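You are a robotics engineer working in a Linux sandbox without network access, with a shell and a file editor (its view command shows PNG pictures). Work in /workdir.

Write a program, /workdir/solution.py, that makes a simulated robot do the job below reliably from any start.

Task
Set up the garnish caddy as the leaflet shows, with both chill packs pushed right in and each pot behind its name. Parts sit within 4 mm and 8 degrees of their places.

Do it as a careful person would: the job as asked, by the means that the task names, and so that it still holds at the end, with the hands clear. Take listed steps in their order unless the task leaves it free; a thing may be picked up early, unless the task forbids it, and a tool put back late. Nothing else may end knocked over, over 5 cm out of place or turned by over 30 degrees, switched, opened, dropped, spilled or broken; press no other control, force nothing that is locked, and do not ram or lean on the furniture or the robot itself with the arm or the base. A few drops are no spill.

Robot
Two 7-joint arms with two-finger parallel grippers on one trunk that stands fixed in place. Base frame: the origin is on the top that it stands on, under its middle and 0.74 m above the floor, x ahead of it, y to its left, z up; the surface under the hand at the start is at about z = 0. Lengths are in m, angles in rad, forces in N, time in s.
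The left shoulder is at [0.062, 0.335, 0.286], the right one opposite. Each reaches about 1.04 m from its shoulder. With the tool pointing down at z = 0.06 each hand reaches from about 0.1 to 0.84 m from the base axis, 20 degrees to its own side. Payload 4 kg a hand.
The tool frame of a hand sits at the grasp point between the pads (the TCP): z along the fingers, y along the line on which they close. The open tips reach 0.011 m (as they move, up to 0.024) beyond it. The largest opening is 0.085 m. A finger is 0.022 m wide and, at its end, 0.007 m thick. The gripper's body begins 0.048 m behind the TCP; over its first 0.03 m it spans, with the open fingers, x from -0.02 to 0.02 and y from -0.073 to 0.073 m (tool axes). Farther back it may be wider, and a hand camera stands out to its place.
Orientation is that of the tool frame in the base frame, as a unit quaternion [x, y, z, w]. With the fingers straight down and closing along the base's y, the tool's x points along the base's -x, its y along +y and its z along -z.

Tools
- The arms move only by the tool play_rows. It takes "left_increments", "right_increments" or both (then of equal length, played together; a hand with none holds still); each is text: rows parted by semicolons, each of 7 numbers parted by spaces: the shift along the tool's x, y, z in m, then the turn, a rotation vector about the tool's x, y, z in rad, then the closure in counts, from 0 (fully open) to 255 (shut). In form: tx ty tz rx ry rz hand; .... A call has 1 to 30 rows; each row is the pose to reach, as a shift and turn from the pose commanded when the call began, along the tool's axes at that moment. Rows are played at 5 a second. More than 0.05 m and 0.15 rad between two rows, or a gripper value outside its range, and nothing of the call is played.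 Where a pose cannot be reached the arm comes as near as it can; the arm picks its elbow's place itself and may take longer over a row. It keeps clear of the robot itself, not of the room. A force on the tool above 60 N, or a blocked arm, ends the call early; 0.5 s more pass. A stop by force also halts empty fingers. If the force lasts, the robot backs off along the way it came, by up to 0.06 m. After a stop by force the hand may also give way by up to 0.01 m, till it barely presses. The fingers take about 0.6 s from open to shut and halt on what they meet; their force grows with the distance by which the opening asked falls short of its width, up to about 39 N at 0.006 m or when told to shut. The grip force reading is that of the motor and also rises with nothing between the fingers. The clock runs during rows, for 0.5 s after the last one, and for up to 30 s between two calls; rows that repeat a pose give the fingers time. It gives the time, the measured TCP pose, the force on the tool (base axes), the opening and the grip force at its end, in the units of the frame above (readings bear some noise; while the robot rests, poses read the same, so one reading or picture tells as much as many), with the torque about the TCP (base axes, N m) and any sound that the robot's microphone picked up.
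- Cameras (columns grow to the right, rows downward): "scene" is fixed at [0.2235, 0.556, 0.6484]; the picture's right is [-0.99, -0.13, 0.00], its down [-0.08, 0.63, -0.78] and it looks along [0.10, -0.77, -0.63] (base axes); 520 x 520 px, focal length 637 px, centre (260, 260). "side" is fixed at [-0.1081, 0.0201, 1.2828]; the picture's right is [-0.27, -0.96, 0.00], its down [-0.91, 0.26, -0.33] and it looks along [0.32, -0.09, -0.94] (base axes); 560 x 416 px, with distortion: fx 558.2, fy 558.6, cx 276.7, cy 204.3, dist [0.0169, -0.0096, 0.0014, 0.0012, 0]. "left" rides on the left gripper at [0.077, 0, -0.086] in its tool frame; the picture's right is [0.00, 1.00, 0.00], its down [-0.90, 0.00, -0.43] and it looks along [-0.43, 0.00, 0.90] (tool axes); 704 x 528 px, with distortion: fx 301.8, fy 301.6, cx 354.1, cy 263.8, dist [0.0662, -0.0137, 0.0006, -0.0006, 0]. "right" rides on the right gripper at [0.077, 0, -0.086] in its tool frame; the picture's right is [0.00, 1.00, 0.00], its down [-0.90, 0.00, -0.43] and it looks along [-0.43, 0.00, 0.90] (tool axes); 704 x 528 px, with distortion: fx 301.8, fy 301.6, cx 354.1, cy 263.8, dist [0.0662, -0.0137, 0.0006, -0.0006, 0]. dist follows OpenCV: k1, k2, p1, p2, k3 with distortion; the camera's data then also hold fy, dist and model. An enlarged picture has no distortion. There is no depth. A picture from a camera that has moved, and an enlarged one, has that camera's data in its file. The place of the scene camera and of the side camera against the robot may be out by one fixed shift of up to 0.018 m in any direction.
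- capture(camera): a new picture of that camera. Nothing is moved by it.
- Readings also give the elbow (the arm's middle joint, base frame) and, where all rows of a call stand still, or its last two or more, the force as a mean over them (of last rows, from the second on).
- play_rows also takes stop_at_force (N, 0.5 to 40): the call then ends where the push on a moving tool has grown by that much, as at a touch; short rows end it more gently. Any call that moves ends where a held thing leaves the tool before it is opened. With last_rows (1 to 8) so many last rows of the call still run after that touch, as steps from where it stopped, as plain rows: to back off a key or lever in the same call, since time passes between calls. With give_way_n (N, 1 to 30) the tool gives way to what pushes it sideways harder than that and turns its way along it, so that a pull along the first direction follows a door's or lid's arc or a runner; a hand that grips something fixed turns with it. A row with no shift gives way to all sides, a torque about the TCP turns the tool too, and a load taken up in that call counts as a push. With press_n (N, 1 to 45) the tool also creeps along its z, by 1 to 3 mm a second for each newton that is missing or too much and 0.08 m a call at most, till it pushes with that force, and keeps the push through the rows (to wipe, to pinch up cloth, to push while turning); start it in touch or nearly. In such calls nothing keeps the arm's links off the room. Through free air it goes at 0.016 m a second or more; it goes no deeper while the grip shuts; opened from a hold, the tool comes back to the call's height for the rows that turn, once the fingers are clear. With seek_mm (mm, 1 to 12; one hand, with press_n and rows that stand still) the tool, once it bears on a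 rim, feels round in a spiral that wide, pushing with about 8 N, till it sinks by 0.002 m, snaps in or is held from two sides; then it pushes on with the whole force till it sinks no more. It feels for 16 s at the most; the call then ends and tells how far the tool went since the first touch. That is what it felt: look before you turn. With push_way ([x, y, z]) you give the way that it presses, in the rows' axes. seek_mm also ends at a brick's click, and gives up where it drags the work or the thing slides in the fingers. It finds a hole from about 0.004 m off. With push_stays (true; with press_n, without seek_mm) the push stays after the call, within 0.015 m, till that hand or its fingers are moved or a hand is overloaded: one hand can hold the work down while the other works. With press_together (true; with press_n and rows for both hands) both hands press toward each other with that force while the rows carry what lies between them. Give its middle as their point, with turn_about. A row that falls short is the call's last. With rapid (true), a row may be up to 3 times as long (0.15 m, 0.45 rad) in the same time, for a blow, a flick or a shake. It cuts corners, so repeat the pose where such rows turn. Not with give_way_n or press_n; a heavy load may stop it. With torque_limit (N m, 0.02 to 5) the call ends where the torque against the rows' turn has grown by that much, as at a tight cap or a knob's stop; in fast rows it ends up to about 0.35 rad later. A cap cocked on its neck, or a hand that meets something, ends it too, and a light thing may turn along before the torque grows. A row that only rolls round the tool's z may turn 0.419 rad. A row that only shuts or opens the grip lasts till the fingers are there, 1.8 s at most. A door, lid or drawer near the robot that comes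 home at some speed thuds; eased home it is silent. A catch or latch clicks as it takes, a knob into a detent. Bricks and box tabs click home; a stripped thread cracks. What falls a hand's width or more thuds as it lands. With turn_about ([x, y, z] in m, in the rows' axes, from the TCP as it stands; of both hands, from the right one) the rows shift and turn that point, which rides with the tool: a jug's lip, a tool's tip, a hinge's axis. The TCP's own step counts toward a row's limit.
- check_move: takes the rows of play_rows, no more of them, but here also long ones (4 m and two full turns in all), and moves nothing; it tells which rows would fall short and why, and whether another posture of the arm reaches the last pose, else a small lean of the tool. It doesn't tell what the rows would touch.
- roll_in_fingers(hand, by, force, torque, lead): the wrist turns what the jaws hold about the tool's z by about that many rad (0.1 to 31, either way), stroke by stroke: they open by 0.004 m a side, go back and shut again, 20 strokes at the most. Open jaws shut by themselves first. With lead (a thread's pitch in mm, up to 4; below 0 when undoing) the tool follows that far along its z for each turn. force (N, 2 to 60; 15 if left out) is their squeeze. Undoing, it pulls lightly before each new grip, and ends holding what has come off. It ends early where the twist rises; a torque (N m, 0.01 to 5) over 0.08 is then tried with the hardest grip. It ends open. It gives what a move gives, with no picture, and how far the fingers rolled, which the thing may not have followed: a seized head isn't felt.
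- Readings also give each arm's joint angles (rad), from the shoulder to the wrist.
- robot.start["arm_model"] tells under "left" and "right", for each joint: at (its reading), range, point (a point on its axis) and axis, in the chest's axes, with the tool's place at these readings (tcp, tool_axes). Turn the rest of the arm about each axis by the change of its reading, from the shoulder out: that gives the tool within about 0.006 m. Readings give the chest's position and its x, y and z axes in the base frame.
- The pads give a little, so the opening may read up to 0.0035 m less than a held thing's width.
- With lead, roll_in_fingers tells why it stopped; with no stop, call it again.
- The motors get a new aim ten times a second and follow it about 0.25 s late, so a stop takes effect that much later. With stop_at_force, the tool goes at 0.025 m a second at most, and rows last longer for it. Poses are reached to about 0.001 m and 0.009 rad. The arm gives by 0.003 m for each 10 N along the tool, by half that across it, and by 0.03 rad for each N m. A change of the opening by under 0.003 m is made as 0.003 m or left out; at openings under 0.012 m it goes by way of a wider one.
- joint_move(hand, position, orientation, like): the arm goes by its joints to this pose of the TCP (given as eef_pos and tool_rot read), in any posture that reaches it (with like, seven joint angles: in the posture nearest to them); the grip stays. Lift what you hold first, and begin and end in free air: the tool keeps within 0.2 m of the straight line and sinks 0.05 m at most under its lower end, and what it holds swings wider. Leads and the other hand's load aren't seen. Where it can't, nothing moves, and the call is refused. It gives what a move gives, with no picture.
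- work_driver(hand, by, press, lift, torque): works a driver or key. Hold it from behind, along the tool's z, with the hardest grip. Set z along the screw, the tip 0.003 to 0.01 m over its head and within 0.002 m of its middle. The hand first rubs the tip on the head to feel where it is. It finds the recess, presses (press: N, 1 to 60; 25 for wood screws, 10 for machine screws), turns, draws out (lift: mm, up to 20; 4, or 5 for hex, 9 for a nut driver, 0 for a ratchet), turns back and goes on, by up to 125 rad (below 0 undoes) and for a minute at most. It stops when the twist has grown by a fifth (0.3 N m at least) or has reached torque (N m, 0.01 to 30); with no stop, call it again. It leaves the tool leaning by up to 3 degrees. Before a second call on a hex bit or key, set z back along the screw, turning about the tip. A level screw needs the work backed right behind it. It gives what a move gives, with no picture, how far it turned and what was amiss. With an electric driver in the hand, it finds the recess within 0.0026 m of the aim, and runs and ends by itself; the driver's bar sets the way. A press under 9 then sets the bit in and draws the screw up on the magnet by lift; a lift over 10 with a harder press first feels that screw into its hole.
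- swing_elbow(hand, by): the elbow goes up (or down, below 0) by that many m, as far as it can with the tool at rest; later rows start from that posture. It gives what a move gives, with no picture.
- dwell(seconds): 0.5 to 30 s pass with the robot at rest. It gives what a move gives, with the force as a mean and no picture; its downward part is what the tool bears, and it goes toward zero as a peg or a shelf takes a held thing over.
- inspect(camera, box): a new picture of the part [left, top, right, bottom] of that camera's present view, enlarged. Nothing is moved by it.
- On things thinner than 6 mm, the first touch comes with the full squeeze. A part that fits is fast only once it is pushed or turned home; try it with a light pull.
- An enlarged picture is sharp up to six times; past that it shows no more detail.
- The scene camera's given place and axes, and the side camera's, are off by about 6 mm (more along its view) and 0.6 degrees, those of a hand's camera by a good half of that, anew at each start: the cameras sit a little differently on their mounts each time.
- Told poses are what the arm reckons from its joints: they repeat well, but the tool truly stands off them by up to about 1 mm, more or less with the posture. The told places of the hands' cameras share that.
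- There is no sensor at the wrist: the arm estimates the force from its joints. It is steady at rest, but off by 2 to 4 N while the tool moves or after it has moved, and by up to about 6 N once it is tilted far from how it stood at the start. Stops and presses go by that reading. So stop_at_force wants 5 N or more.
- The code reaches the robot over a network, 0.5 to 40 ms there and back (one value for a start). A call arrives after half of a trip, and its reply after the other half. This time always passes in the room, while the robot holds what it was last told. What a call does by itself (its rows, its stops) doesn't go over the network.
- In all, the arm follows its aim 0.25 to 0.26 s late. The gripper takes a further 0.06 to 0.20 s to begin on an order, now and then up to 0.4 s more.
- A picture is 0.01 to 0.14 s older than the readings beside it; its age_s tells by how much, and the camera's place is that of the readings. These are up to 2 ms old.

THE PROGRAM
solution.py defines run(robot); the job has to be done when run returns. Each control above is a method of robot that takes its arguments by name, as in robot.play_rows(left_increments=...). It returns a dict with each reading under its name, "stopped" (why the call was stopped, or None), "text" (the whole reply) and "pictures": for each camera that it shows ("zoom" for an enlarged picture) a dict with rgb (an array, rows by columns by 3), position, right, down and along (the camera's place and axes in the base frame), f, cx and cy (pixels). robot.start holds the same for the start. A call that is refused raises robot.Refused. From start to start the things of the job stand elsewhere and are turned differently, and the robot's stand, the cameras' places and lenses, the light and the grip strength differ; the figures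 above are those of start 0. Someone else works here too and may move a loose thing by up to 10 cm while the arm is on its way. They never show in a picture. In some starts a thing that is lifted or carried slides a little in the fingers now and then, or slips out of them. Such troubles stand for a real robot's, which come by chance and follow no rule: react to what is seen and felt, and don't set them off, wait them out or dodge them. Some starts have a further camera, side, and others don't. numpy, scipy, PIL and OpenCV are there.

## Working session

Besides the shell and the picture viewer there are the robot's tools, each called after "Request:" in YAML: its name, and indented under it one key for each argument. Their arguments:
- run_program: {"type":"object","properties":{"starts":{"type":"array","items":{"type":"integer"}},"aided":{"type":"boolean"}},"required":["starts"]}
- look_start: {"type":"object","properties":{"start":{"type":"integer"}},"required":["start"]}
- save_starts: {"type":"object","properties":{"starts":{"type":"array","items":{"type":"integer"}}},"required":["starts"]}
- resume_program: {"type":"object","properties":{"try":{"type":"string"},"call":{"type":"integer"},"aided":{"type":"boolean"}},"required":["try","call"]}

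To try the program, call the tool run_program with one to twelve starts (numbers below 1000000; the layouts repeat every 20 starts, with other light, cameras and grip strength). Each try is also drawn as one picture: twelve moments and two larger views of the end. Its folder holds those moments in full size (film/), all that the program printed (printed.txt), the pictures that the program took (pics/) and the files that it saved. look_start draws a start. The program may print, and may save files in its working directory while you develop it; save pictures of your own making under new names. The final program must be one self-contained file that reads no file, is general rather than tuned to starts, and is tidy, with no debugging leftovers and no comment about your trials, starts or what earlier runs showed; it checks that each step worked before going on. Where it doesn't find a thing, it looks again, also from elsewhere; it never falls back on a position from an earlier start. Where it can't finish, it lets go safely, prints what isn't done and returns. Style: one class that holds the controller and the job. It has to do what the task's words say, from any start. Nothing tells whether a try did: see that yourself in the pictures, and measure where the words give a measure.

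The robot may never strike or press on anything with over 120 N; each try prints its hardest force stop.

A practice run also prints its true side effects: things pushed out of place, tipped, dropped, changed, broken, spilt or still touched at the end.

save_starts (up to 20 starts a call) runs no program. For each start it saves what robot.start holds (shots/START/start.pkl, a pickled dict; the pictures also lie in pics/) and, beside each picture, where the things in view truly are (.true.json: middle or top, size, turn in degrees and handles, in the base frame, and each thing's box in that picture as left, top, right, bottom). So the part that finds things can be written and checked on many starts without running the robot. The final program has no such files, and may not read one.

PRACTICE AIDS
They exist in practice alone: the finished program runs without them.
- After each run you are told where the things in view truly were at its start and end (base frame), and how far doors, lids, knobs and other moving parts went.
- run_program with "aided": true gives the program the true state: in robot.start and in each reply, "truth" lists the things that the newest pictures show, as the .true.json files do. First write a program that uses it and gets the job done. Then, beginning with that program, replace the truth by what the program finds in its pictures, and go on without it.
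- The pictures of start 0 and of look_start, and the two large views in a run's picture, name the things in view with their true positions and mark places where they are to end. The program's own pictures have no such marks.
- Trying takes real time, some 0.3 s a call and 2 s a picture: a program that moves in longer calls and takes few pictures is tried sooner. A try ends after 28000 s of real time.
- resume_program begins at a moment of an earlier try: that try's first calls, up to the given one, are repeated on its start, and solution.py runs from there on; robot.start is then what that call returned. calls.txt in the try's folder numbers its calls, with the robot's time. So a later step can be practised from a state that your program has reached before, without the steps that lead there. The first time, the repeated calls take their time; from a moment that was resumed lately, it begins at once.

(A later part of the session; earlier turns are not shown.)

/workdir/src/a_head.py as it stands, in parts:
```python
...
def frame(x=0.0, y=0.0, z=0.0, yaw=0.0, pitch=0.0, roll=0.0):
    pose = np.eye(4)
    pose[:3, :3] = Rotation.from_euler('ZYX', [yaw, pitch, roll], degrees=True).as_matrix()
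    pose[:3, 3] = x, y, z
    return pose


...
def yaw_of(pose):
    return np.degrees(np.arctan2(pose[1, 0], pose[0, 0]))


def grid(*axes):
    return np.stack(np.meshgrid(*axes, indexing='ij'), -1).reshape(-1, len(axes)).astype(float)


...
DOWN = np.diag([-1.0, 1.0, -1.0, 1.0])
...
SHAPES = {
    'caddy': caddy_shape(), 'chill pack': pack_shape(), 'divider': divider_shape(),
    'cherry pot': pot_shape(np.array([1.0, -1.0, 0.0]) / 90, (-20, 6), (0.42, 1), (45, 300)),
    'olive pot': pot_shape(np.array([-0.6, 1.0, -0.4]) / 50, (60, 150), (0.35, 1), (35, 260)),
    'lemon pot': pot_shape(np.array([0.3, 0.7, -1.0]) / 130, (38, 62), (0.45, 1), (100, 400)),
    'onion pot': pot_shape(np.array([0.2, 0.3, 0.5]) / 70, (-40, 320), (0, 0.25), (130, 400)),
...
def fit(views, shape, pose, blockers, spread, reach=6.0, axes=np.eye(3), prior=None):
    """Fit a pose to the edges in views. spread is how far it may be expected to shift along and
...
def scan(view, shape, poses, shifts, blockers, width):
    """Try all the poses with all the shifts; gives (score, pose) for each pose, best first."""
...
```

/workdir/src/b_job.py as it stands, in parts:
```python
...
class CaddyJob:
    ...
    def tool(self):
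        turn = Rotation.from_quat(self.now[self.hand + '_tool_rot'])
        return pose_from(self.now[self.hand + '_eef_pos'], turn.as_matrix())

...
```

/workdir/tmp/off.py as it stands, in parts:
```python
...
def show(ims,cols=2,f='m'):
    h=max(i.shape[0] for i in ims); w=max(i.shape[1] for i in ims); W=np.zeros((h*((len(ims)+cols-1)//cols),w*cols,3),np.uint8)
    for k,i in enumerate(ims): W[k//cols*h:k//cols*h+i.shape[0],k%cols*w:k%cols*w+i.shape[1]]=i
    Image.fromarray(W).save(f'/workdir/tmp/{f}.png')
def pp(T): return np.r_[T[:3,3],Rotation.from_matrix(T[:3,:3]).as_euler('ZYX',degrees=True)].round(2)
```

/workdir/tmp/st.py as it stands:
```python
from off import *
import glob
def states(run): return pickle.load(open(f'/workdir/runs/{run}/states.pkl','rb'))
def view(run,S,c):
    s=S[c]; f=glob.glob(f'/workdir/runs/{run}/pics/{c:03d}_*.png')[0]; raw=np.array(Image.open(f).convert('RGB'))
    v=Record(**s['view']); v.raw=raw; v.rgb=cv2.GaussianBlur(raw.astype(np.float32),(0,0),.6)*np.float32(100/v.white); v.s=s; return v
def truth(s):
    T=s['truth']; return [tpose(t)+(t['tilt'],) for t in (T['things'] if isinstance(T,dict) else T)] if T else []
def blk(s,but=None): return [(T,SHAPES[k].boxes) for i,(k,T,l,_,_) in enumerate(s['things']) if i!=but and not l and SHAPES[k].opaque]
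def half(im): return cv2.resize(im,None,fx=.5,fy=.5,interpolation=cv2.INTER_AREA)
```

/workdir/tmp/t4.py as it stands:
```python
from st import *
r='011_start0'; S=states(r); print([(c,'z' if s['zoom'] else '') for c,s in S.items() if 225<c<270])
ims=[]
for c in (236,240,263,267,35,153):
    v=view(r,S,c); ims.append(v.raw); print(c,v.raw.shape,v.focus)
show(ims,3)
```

View /workdir/tmp/m.png

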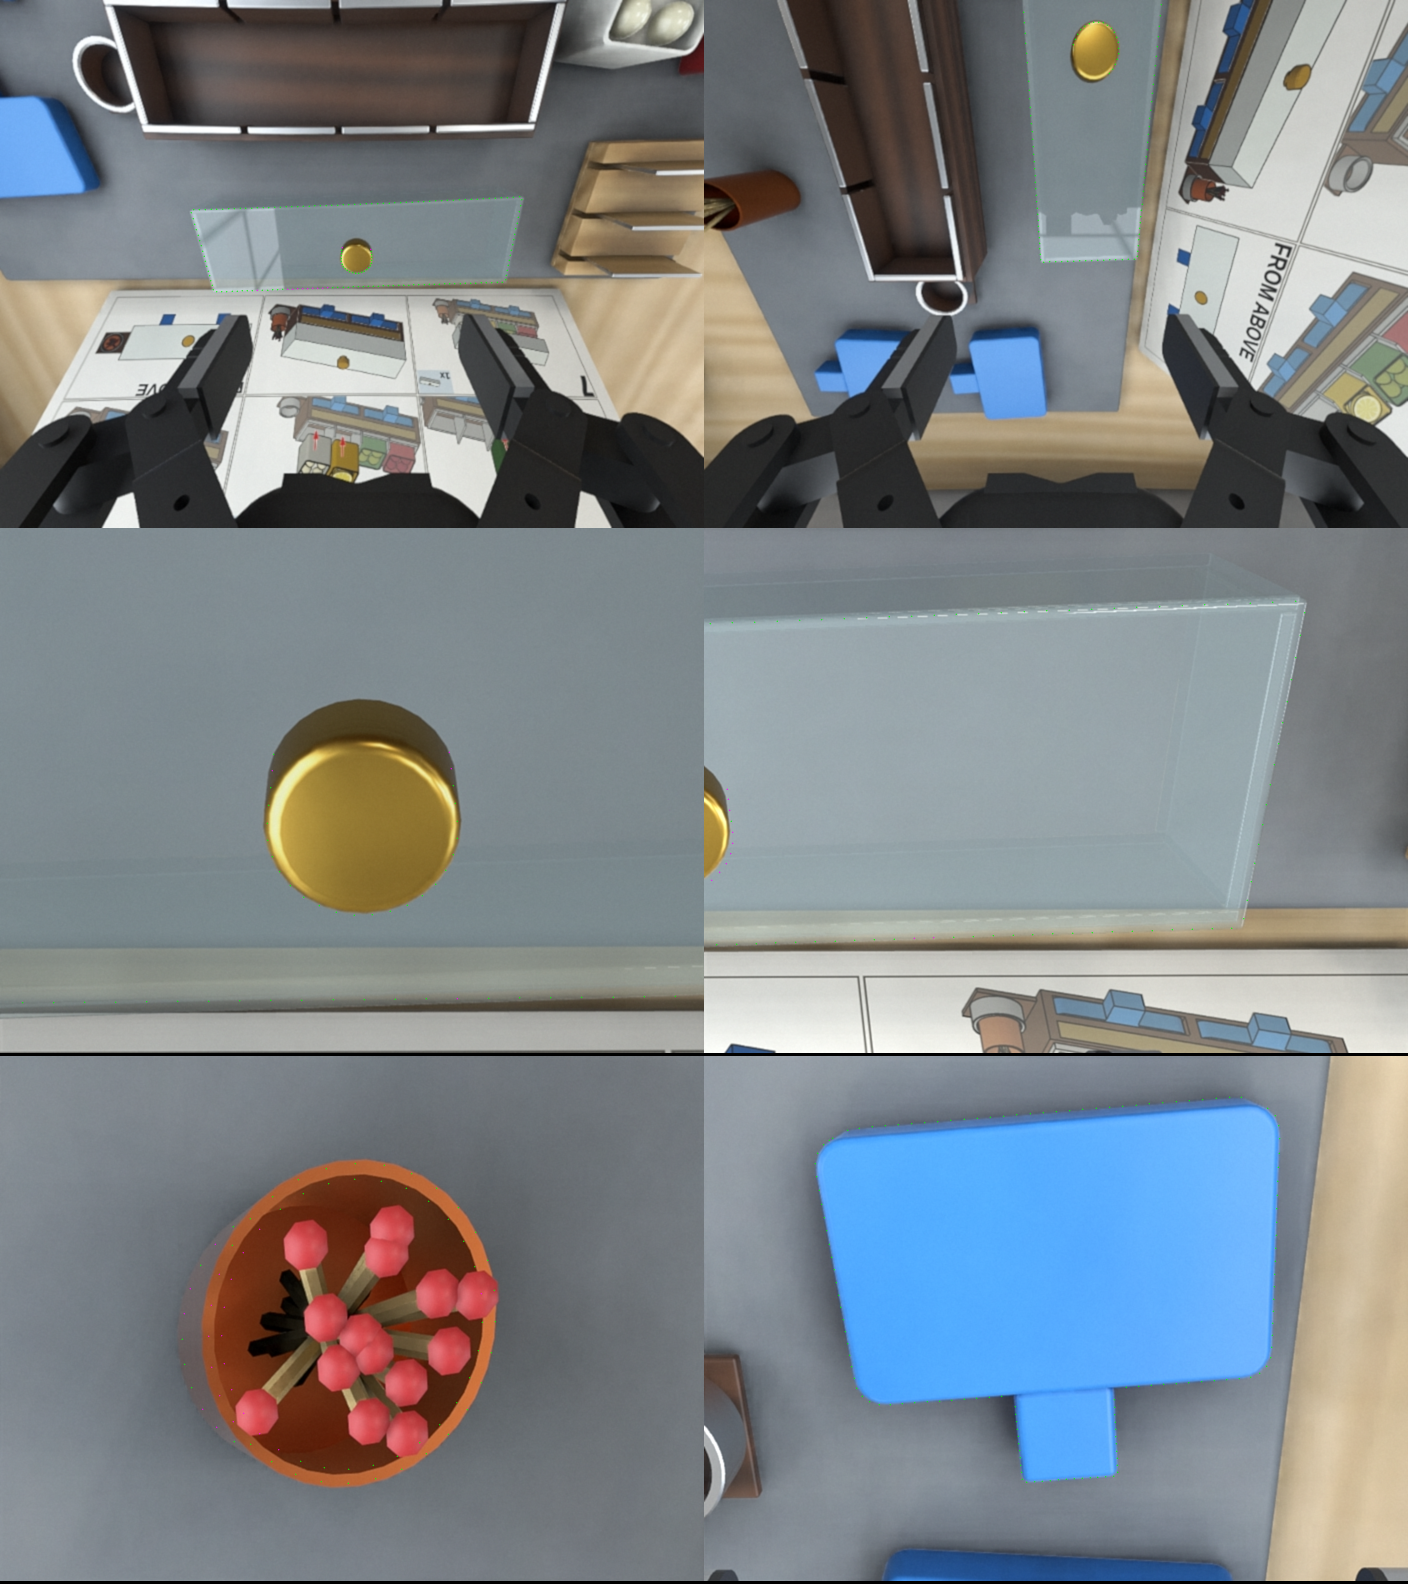

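```bash
cd /workdir; ls runs/011_start0/pics | grep png | tr '\n' ' ' | cut -c1-900; sed -n '1,8p;234,238p' runs/011_start0/calls.txt
```

```text
000_left.png 000_right.png 000_scene.png 000_side.png 005_left.png 008_zoom.png 010_zoom.png 013_zoom.png 015_zoom.png 018_zoom.png 022_left.png 024_left.png 027_left.png 031_left.png 034_left.png 041_left.png 043_left.png 044_zoom.png 048_left.png 049_zoom.png 059_right.png 060_zoom.png 063_zoom.png 067_zoom.png 069_zoom.png 072_zoom.png 074_right.png 082_right.png 088_right.png 091_right.png 095_right.png 097_right.png 100_right.png 104_right.png 106_right.png 113_right.png 115_right.png 116_zoom.png 120_right.png 121_zoom.png 129_right.png 136_right.png 138_right.png 139_zoom.png 142_right.png 143_zoom.png 153_right.png 154_zoom.png 158_right.png 161_right.png 164_right.png 166_right.png 169_right.png 172_right.png 175_right.png 181_right.png 183_right.png 184_zoom.png 187_right.png 188_zoom.png 197_left.png 200_left.png 206_left.png 208_left.png 209_zoom.png 213_left.png 214_zoom.png
1 3.2 s joint_move
2 6.2 s joint_move
3 9.8 s play_rows
4 9.8 s capture
5 13.0 s play_rows
6 13.0 s inspect
7 14.8 s play_rows
8 14.9 s inspect
234 395.3 s play_rows
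235 395.3 s capture
236 395.4 s inspect
237 397.2 s play_rows
238 400.8 s play_rows
```

```bash
cd /workdir/tmp; python3 - <<'E'
s=open('st.py').read()
s=s.replace("f=glob.glob(f'/workdir/runs/{run}/pics/{c:03d}_*.png')[0];","F=sorted([f for f in glob.glob(f'/workdir/runs/{run}/pics/*.png') if '/000_' not in f],key=lambda f:int(f.split('/')[-1].split('_')[0])); f=F[len(F)-len(S)+list(S).index(c)];")
open('st.py','w').write(s)
E
python3 t4.py | tail -6
```

```text
236 (525, 704, 3) [816.9 816.9]
240 (525, 704, 3) [825.8 825.8]
263 (525, 704, 3) [824.8 824.8]
267 (525, 704, 3) [829.5 829.5]
35 (525, 704, 3) [774.1 774.1]
153 (525, 704, 3) [893.6 893.6]
```

View /workdir/tmp/m.png

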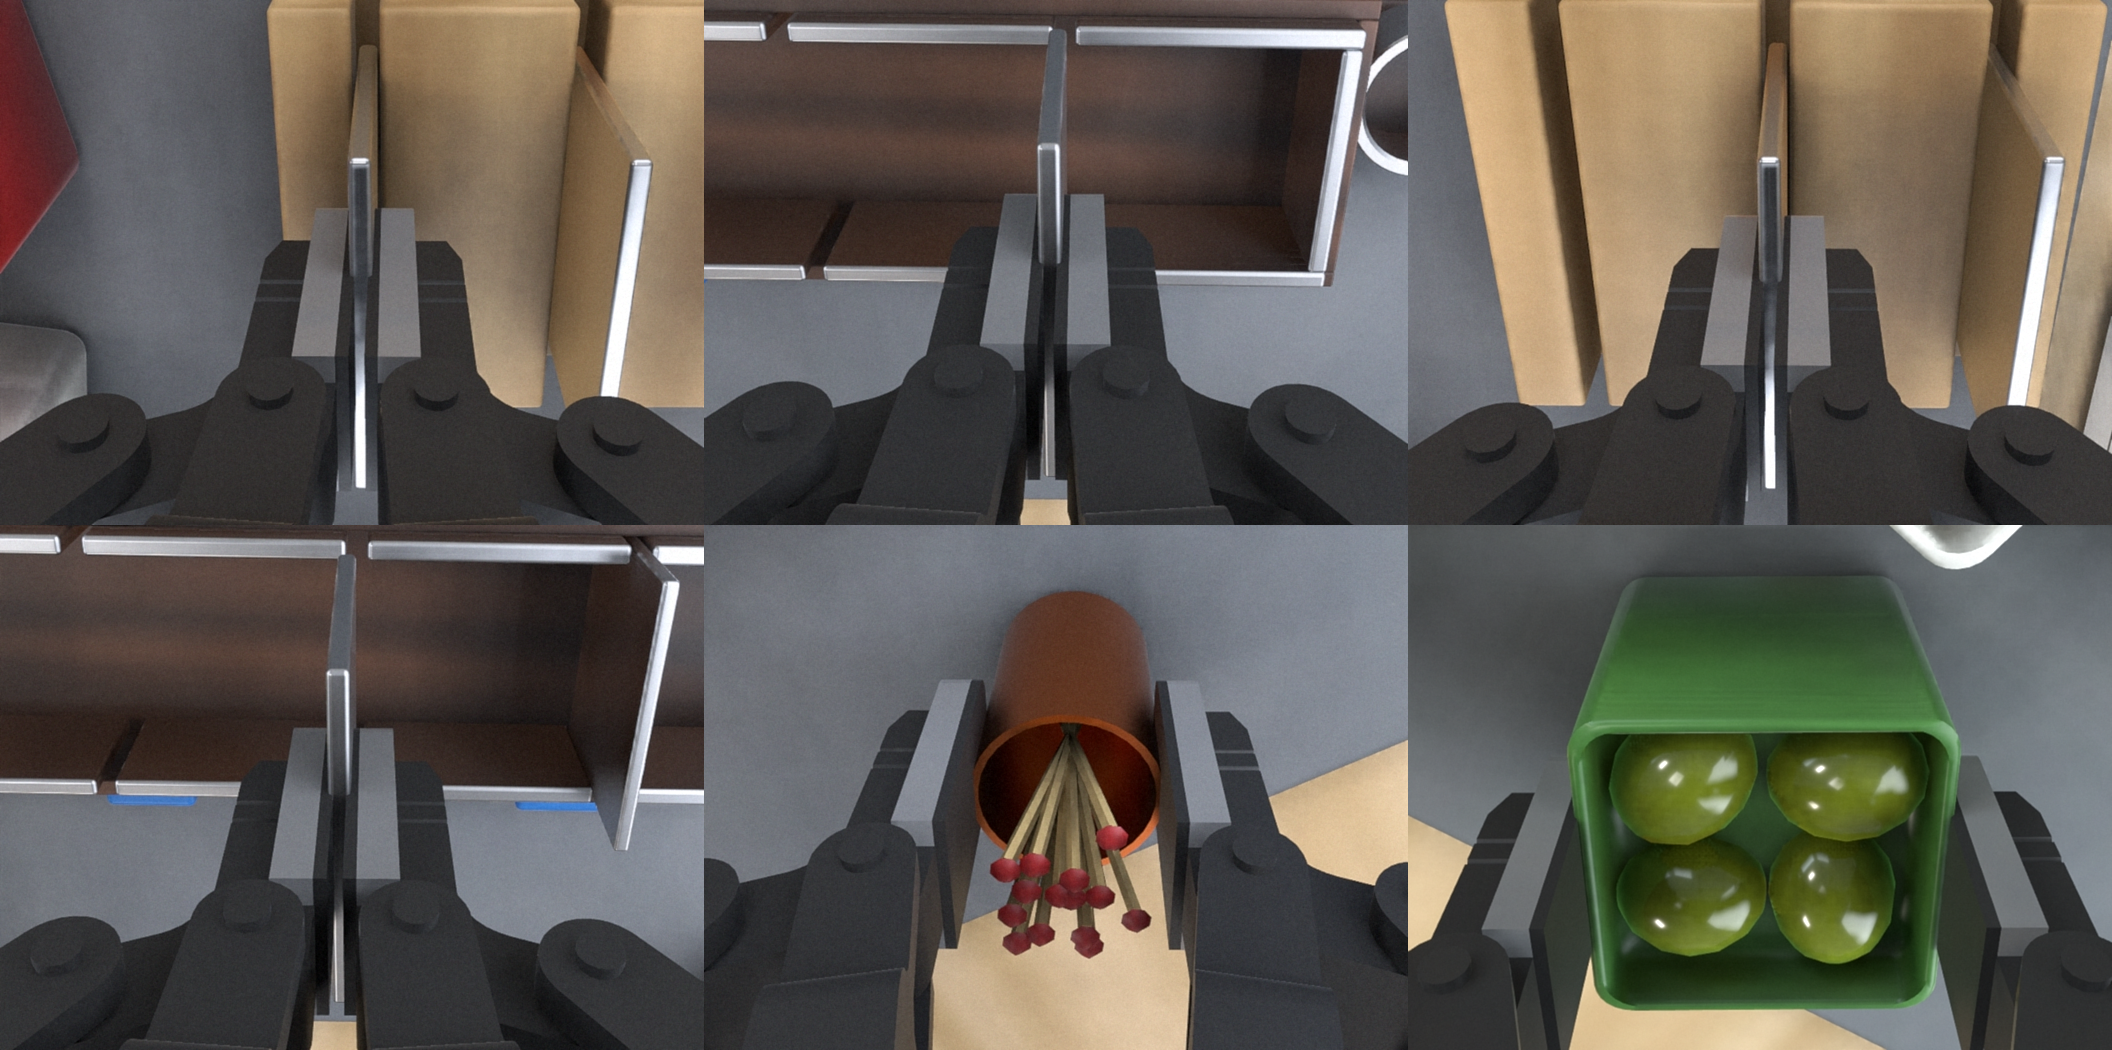

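```bash
cd /workdir/tmp; cat > t5.py <<'E'
from st import *
r='011_start0'; S=states(r)
for c,s in S.items():
    if s['held'] and not s['zoom'] and c<285:
        i,g,seen=s['held']; k=s['things'][i][0]; T=s['view']['tool']; P=T@g
        tt=[t for t in truth(s) if t[0]==k]
        if not tt: continue
        t=min(tt,key=lambda t:norm(t[1][:3,3]-P[:3,3])); print(c,s['hand'],k,'psi',round(yaw_of(T@DOWN)),'tool',T[:3,3].round(1),'true in tool',(inv(T)@t[1])[:3,3].round(1),'est',g[:3,3].round(1))
# caddy seen per calibration view, left
sh=SHAPES['caddy']
for c in [c for c in S if c<15 or 45<c<58]:
    v=view(r,S,c); v.camera=v.told; p=scan(v,sh,[frame(360,-95.4,12,-90)],grid(*[np.arange(-14,15,2)]*2,[0]),[],2)[0][1]
    f=fit([v],sh,p,[],np.array([20,20,10,1,1,10.]),5); print(c,S[c]['hand'],round(yaw_of(v.tool@DOWN)),v.tool[:3,3].round(),pp(f.pose),round(f.support,2),round(f.share,2))
E
python3 t5.py
```

```text
38 left pick cup psi 149 tool [ 220.2 -229.3   79.4] true in tool [-2.6  0.2 53.4] est [ 0.2  0.2 52.6]
96 right chill pack psi 179 tool [ 242.7 -148.   110.7] true in tool [36.5 -0.2 25.5] est [35.   0.8 26.8]
116 right chill pack psi 179 tool [ 241.6 -148.5   44.7] true in tool [35.2 -0.1 25.9] est [34.6  0.4 27.1]
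156 right olive pot psi 180 tool [252.   71.4  86.9] true in tool [ 1.   0.2 53.9] est [-0.3 -0.1 54.2]
179 left chill pack psi 179 tool [241.8 -40.9 118.8] true in tool [32.1 -0.6 24.9] est [33.6  0.1 26.6]
199 left chill pack psi 179 tool [241.5 -41.1  43.5] true in tool [32.5 -0.6 24.4] est [34.2  0.2 26.6]
239 left divider psi -180 tool [ 364.5 -148.3  125.7] true in tool [-0.4 -0.  47.7] est [-0.8  1.5 47.2]
242 left divider psi 180 tool [ 360.  -148.6  124.2] true in tool [-0.6 -0.7 47.2] est [ 1.9  0.7 44.3]
266 left divider psi -179 tool [362.4 -94.2 129.2] true in tool [ 0.7 -0.2 48.2] est [ 0.3  2.  47.9]
269 left divider psi 179 tool [358.  -95.  125.7] true in tool [ 0.6 -0.4 48.7] est [ 4.3  0.8 44. ]
273 left divider psi 180 tool [357.9 -95.  126.4] true in tool [ 2.4 -0.8 48.4] est [ 7.8  1.  44.6]
281 left divider psi 180 tool [356.4 -94.9 122.8] true in tool [ 2.5  0.3 47.7] est [ 8.3  0.7 42.1]
4 left 0 [311. -81. 301.] [361.19 -99.35  11.25 -90.14   0.02   0.32] 0.81 0.98
6 left 0 [340. -99. 281.] [361.02 -99.87  11.6  -90.2    0.06  -0.08] 0.94 0.99
8 left 0 [361. -50. 161.] [360.58 -99.48  11.56 -90.29   0.07   0.24] 0.87 0.9
10 left 90 [ 360. -100.  191.] [366.22 -97.28  11.61 -90.3    0.13   0.04] 0.94 0.91
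12 left 180 [ 361. -148.  161.] [364.36 -92.19  11.15 -90.29  -0.15  -0.05] 0.94 0.97
14 left -90 [ 360. -100.  192.] [358.53 -94.    11.36 -90.29  -0.03  -0.18] 0.94 0.91
47 right 0 [342. -95. 282.] [360.25 -94.97   7.19 -89.81  -0.02  -0.02] 0.85 0.99
48 right 0 [342. -95. 282.] [359.79 -94.74   7.48 -89.83   0.03  -0.38] 0.95 0.99
50 right 0 [362. -45. 162.] [360.75 -94.99   7.52 -89.89  -0.02  -0.08] 0.89 0.9
53 right 90 [363. -95. 192.] [359.13 -94.32   7.4  -89.87   0.02   0.11] 0.96 0.9
55 right 180 [ 362. -145.  162.] [358.   -95.73   7.51 -89.84   0.02   0.03] 0.93 0.96
57 right -90 [362. -96. 192.] [359.61 -96.35   7.57 -89.9    0.19  -0.3 ] 0.91 0.91
```

```bash
cd /workdir/tmp; cat > t5.py <<'E'
from st import *
r='011_start0'; S=states(r); last=None
for c,s in S.items():
    if c>200 and not s['zoom']:
        T=s['truth']; L=T['things'] if isinstance(T,dict) else T
        x=[(t['name'][-5:],[round(v*1000) for v in t['centre']],t['tilt']) for t in L if 'divider' in t['name']]
        if x!=last and c<270: print(c,s['view']['tool'][:3,3].round(1),round(yaw_of(s['view']['tool']@DOWN)),x)
        last=x
E
python3 t5.py; sed -n '236,257p' ../runs/011_start0/log.txt | cut -c1-150
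```

```text
209 [314.6 -40.9 164.3] 180 [('vider', [415, 125, 39], 0), ('vider', [450, 125, 39], 0), ('vider', [485, 125, 39], 0), ('block', [450, 125, 22], 0)]
225 [ 315.5 -269.6  212.5] -90 [('vider', [415, 125, 39], 0), ('vider', [450, 125, 39], 0), ('vider', [485, 125, 39], 0)]
227 [416.8 124.4 164.9] -90 [('vider', [415, 125, 39], 0), ('vider', [450, 125, 39], 0), ('vider', [485, 125, 39], 0), ('block', [450, 125, 22], 0)]
235 [417.5 125.2  64.2] -90 [('vider', [417, 125, 39], 0), ('vider', [453, 125, 39], 0), ('vider', [488, 126, 39], 0), ('block', [452, 125, 22], 0)]
239 [ 364.5 -148.3  125.7] -180 [('vider', [364, -148, 100], 0), ('vider', [453, 125, 39], 0), ('vider', [488, 126, 39], 0), ('block', [452, 125, 22], 0)]
242 [ 360.  -148.6  124.2] 180 [('vider', [360, -148, 99], 1), ('vider', [453, 125, 39], 0), ('vider', [488, 126, 39], 0), ('block', [452, 125, 22], 0)]
251 [ 359.3 -148.7  167.2] 180 [('vider', [359, -149, 62], 0), ('vider', [453, 125, 39], 0), ('vider', [488, 126, 39], 0), ('block', [452, 125, 22], 0)]
262 [455.7 124.5  64.9] -89 [('vider', [359, -149, 62], 0), ('vider', [455, 125, 39], 0), ('vider', [491, 126, 39], 0), ('block', [455, 125, 22], 0)]
266 [362.4 -94.2 129.2] -179 [('vider', [359, -149, 62], 0), ('vider', [363, -94, 103], 0), ('vider', [491, 126, 39], 0), ('block', [455, 125, 22], 0)]
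269 [358.  -95.  125.7] 179 [('vider', [359, -149, 62], 0), ('vider', [358, -94, 99], 1), ('vider', [491, 126, 39], 0), ('block', [455, 125, 22], 0)]
[394 626s]    ELBOW right [3.058, -0.773, 1.604, 1.721, 0.78, 1.436, 1.574] [0.3491, -0.342, 0.5909]
[394 630s]  !!  survey RuntimeError('the arm fell short')
[394 630s] > free_hand right
[394 630s]  > put_away right
[394 630s]   !!  put_away RuntimeError('there is no spot for the divider')
[394 630s]  > put_away right
[394 630s]   !!  put_away RuntimeError('there is no spot for the divider')
[394 630s]  > put_away right
[394 630s]   !!  put_away RuntimeError('there is no spot for the divider')
[394 630s] > survey right
[395 630s]    ELBOW right [2.735, -0.674, 1.342, 1.791, 0.656, 1.539, 1.655] [0.301, -0.4219, 0.619]
[397 632s]    CALL  ['right hand out of reach, approached as far as the arm can: row 4 (row 4: joint 1 at its end (1 is at the shoulder); short by 0.0
[397 632s]    ELBOW right [3.063, -0.798, 1.581, 1.716, 0.801, 1.463, 1.543] [0.3572, -0.342, 0.584]
[397 636s]  !!  survey RuntimeError('the arm fell short')
[397 636s] > free_hand right
[397 636s]  > put_away right
[397 636s]   !!  put_away RuntimeError('there is no spot for the divider')
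[397 636s]  > put_away right
[397 636s]   !!  put_away RuntimeError('there is no spot for the divider')
[397 636s]  > put_away right
[397 636s]   !!  put_away RuntimeError('there is no spot for the divider')
[397 636s] > survey right
```

```bash
cd /workdir/tmp; cat > t5.py <<'E'
from st import *
r='011_start0'; S=states(r)
for c,s in list(S.items())[:6]+[(c,S[c]) for c in (48,53,55,57,235,239)]:
    v=s['view']; print(c,s['hand'],round(yaw_of(v['tool']@DOWN)),pp(v['place']))
# in-hand image position of the fingertips does not depend on yaw if the camera is rigid
ims=[]
for c in (235,239,262,266):
    v=view(r,S,c); ims.append(cv2.resize(v.raw[250:350,290:410],None,fx=4,fy=4,interpolation=cv2.INTER_CUBIC)); print(c,S[c]['view']['opening'])
show(ims,4)
E
python3 t5.py
```

```text
4 left 0 [ 75.35  -0.6  -87.5   90.06   0.05 -25.55]
6 left 0 [ 74.97  -1.03 -87.45  90.04   0.   -25.5 ]
8 left 0 [ 75.27  -0.63 -87.35  90.08   0.01 -25.48]
10 left 90 [ 77.42  -1.54 -87.08  90.11  -0.08 -25.58]
12 left 180 [ 78.42   0.5  -86.93  89.97   0.06 -25.49]
14 left -90 [ 75.89   1.7  -86.73  89.98   0.   -25.46]
48 right 0 [ 77.5   -0.61 -84.6   90.11   0.09 -25.54]
53 right 90 [ 77.3    0.78 -84.4   90.03  -0.06 -25.49]
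55 right 180 [ 75.93   0.75 -84.55  89.99  -0.08 -25.43]
57 right -90 [ 76.35  -0.87 -84.48  90.06   0.04 -25.49]
235 left -90 [ 76.19   1.23 -87.1   90.03   0.06 -25.51]
239 left -180 [ 78.42   0.39 -87.26  90.02   0.07 -25.44]
235 2.9
239 2.9
262 2.9
266 2.9
```

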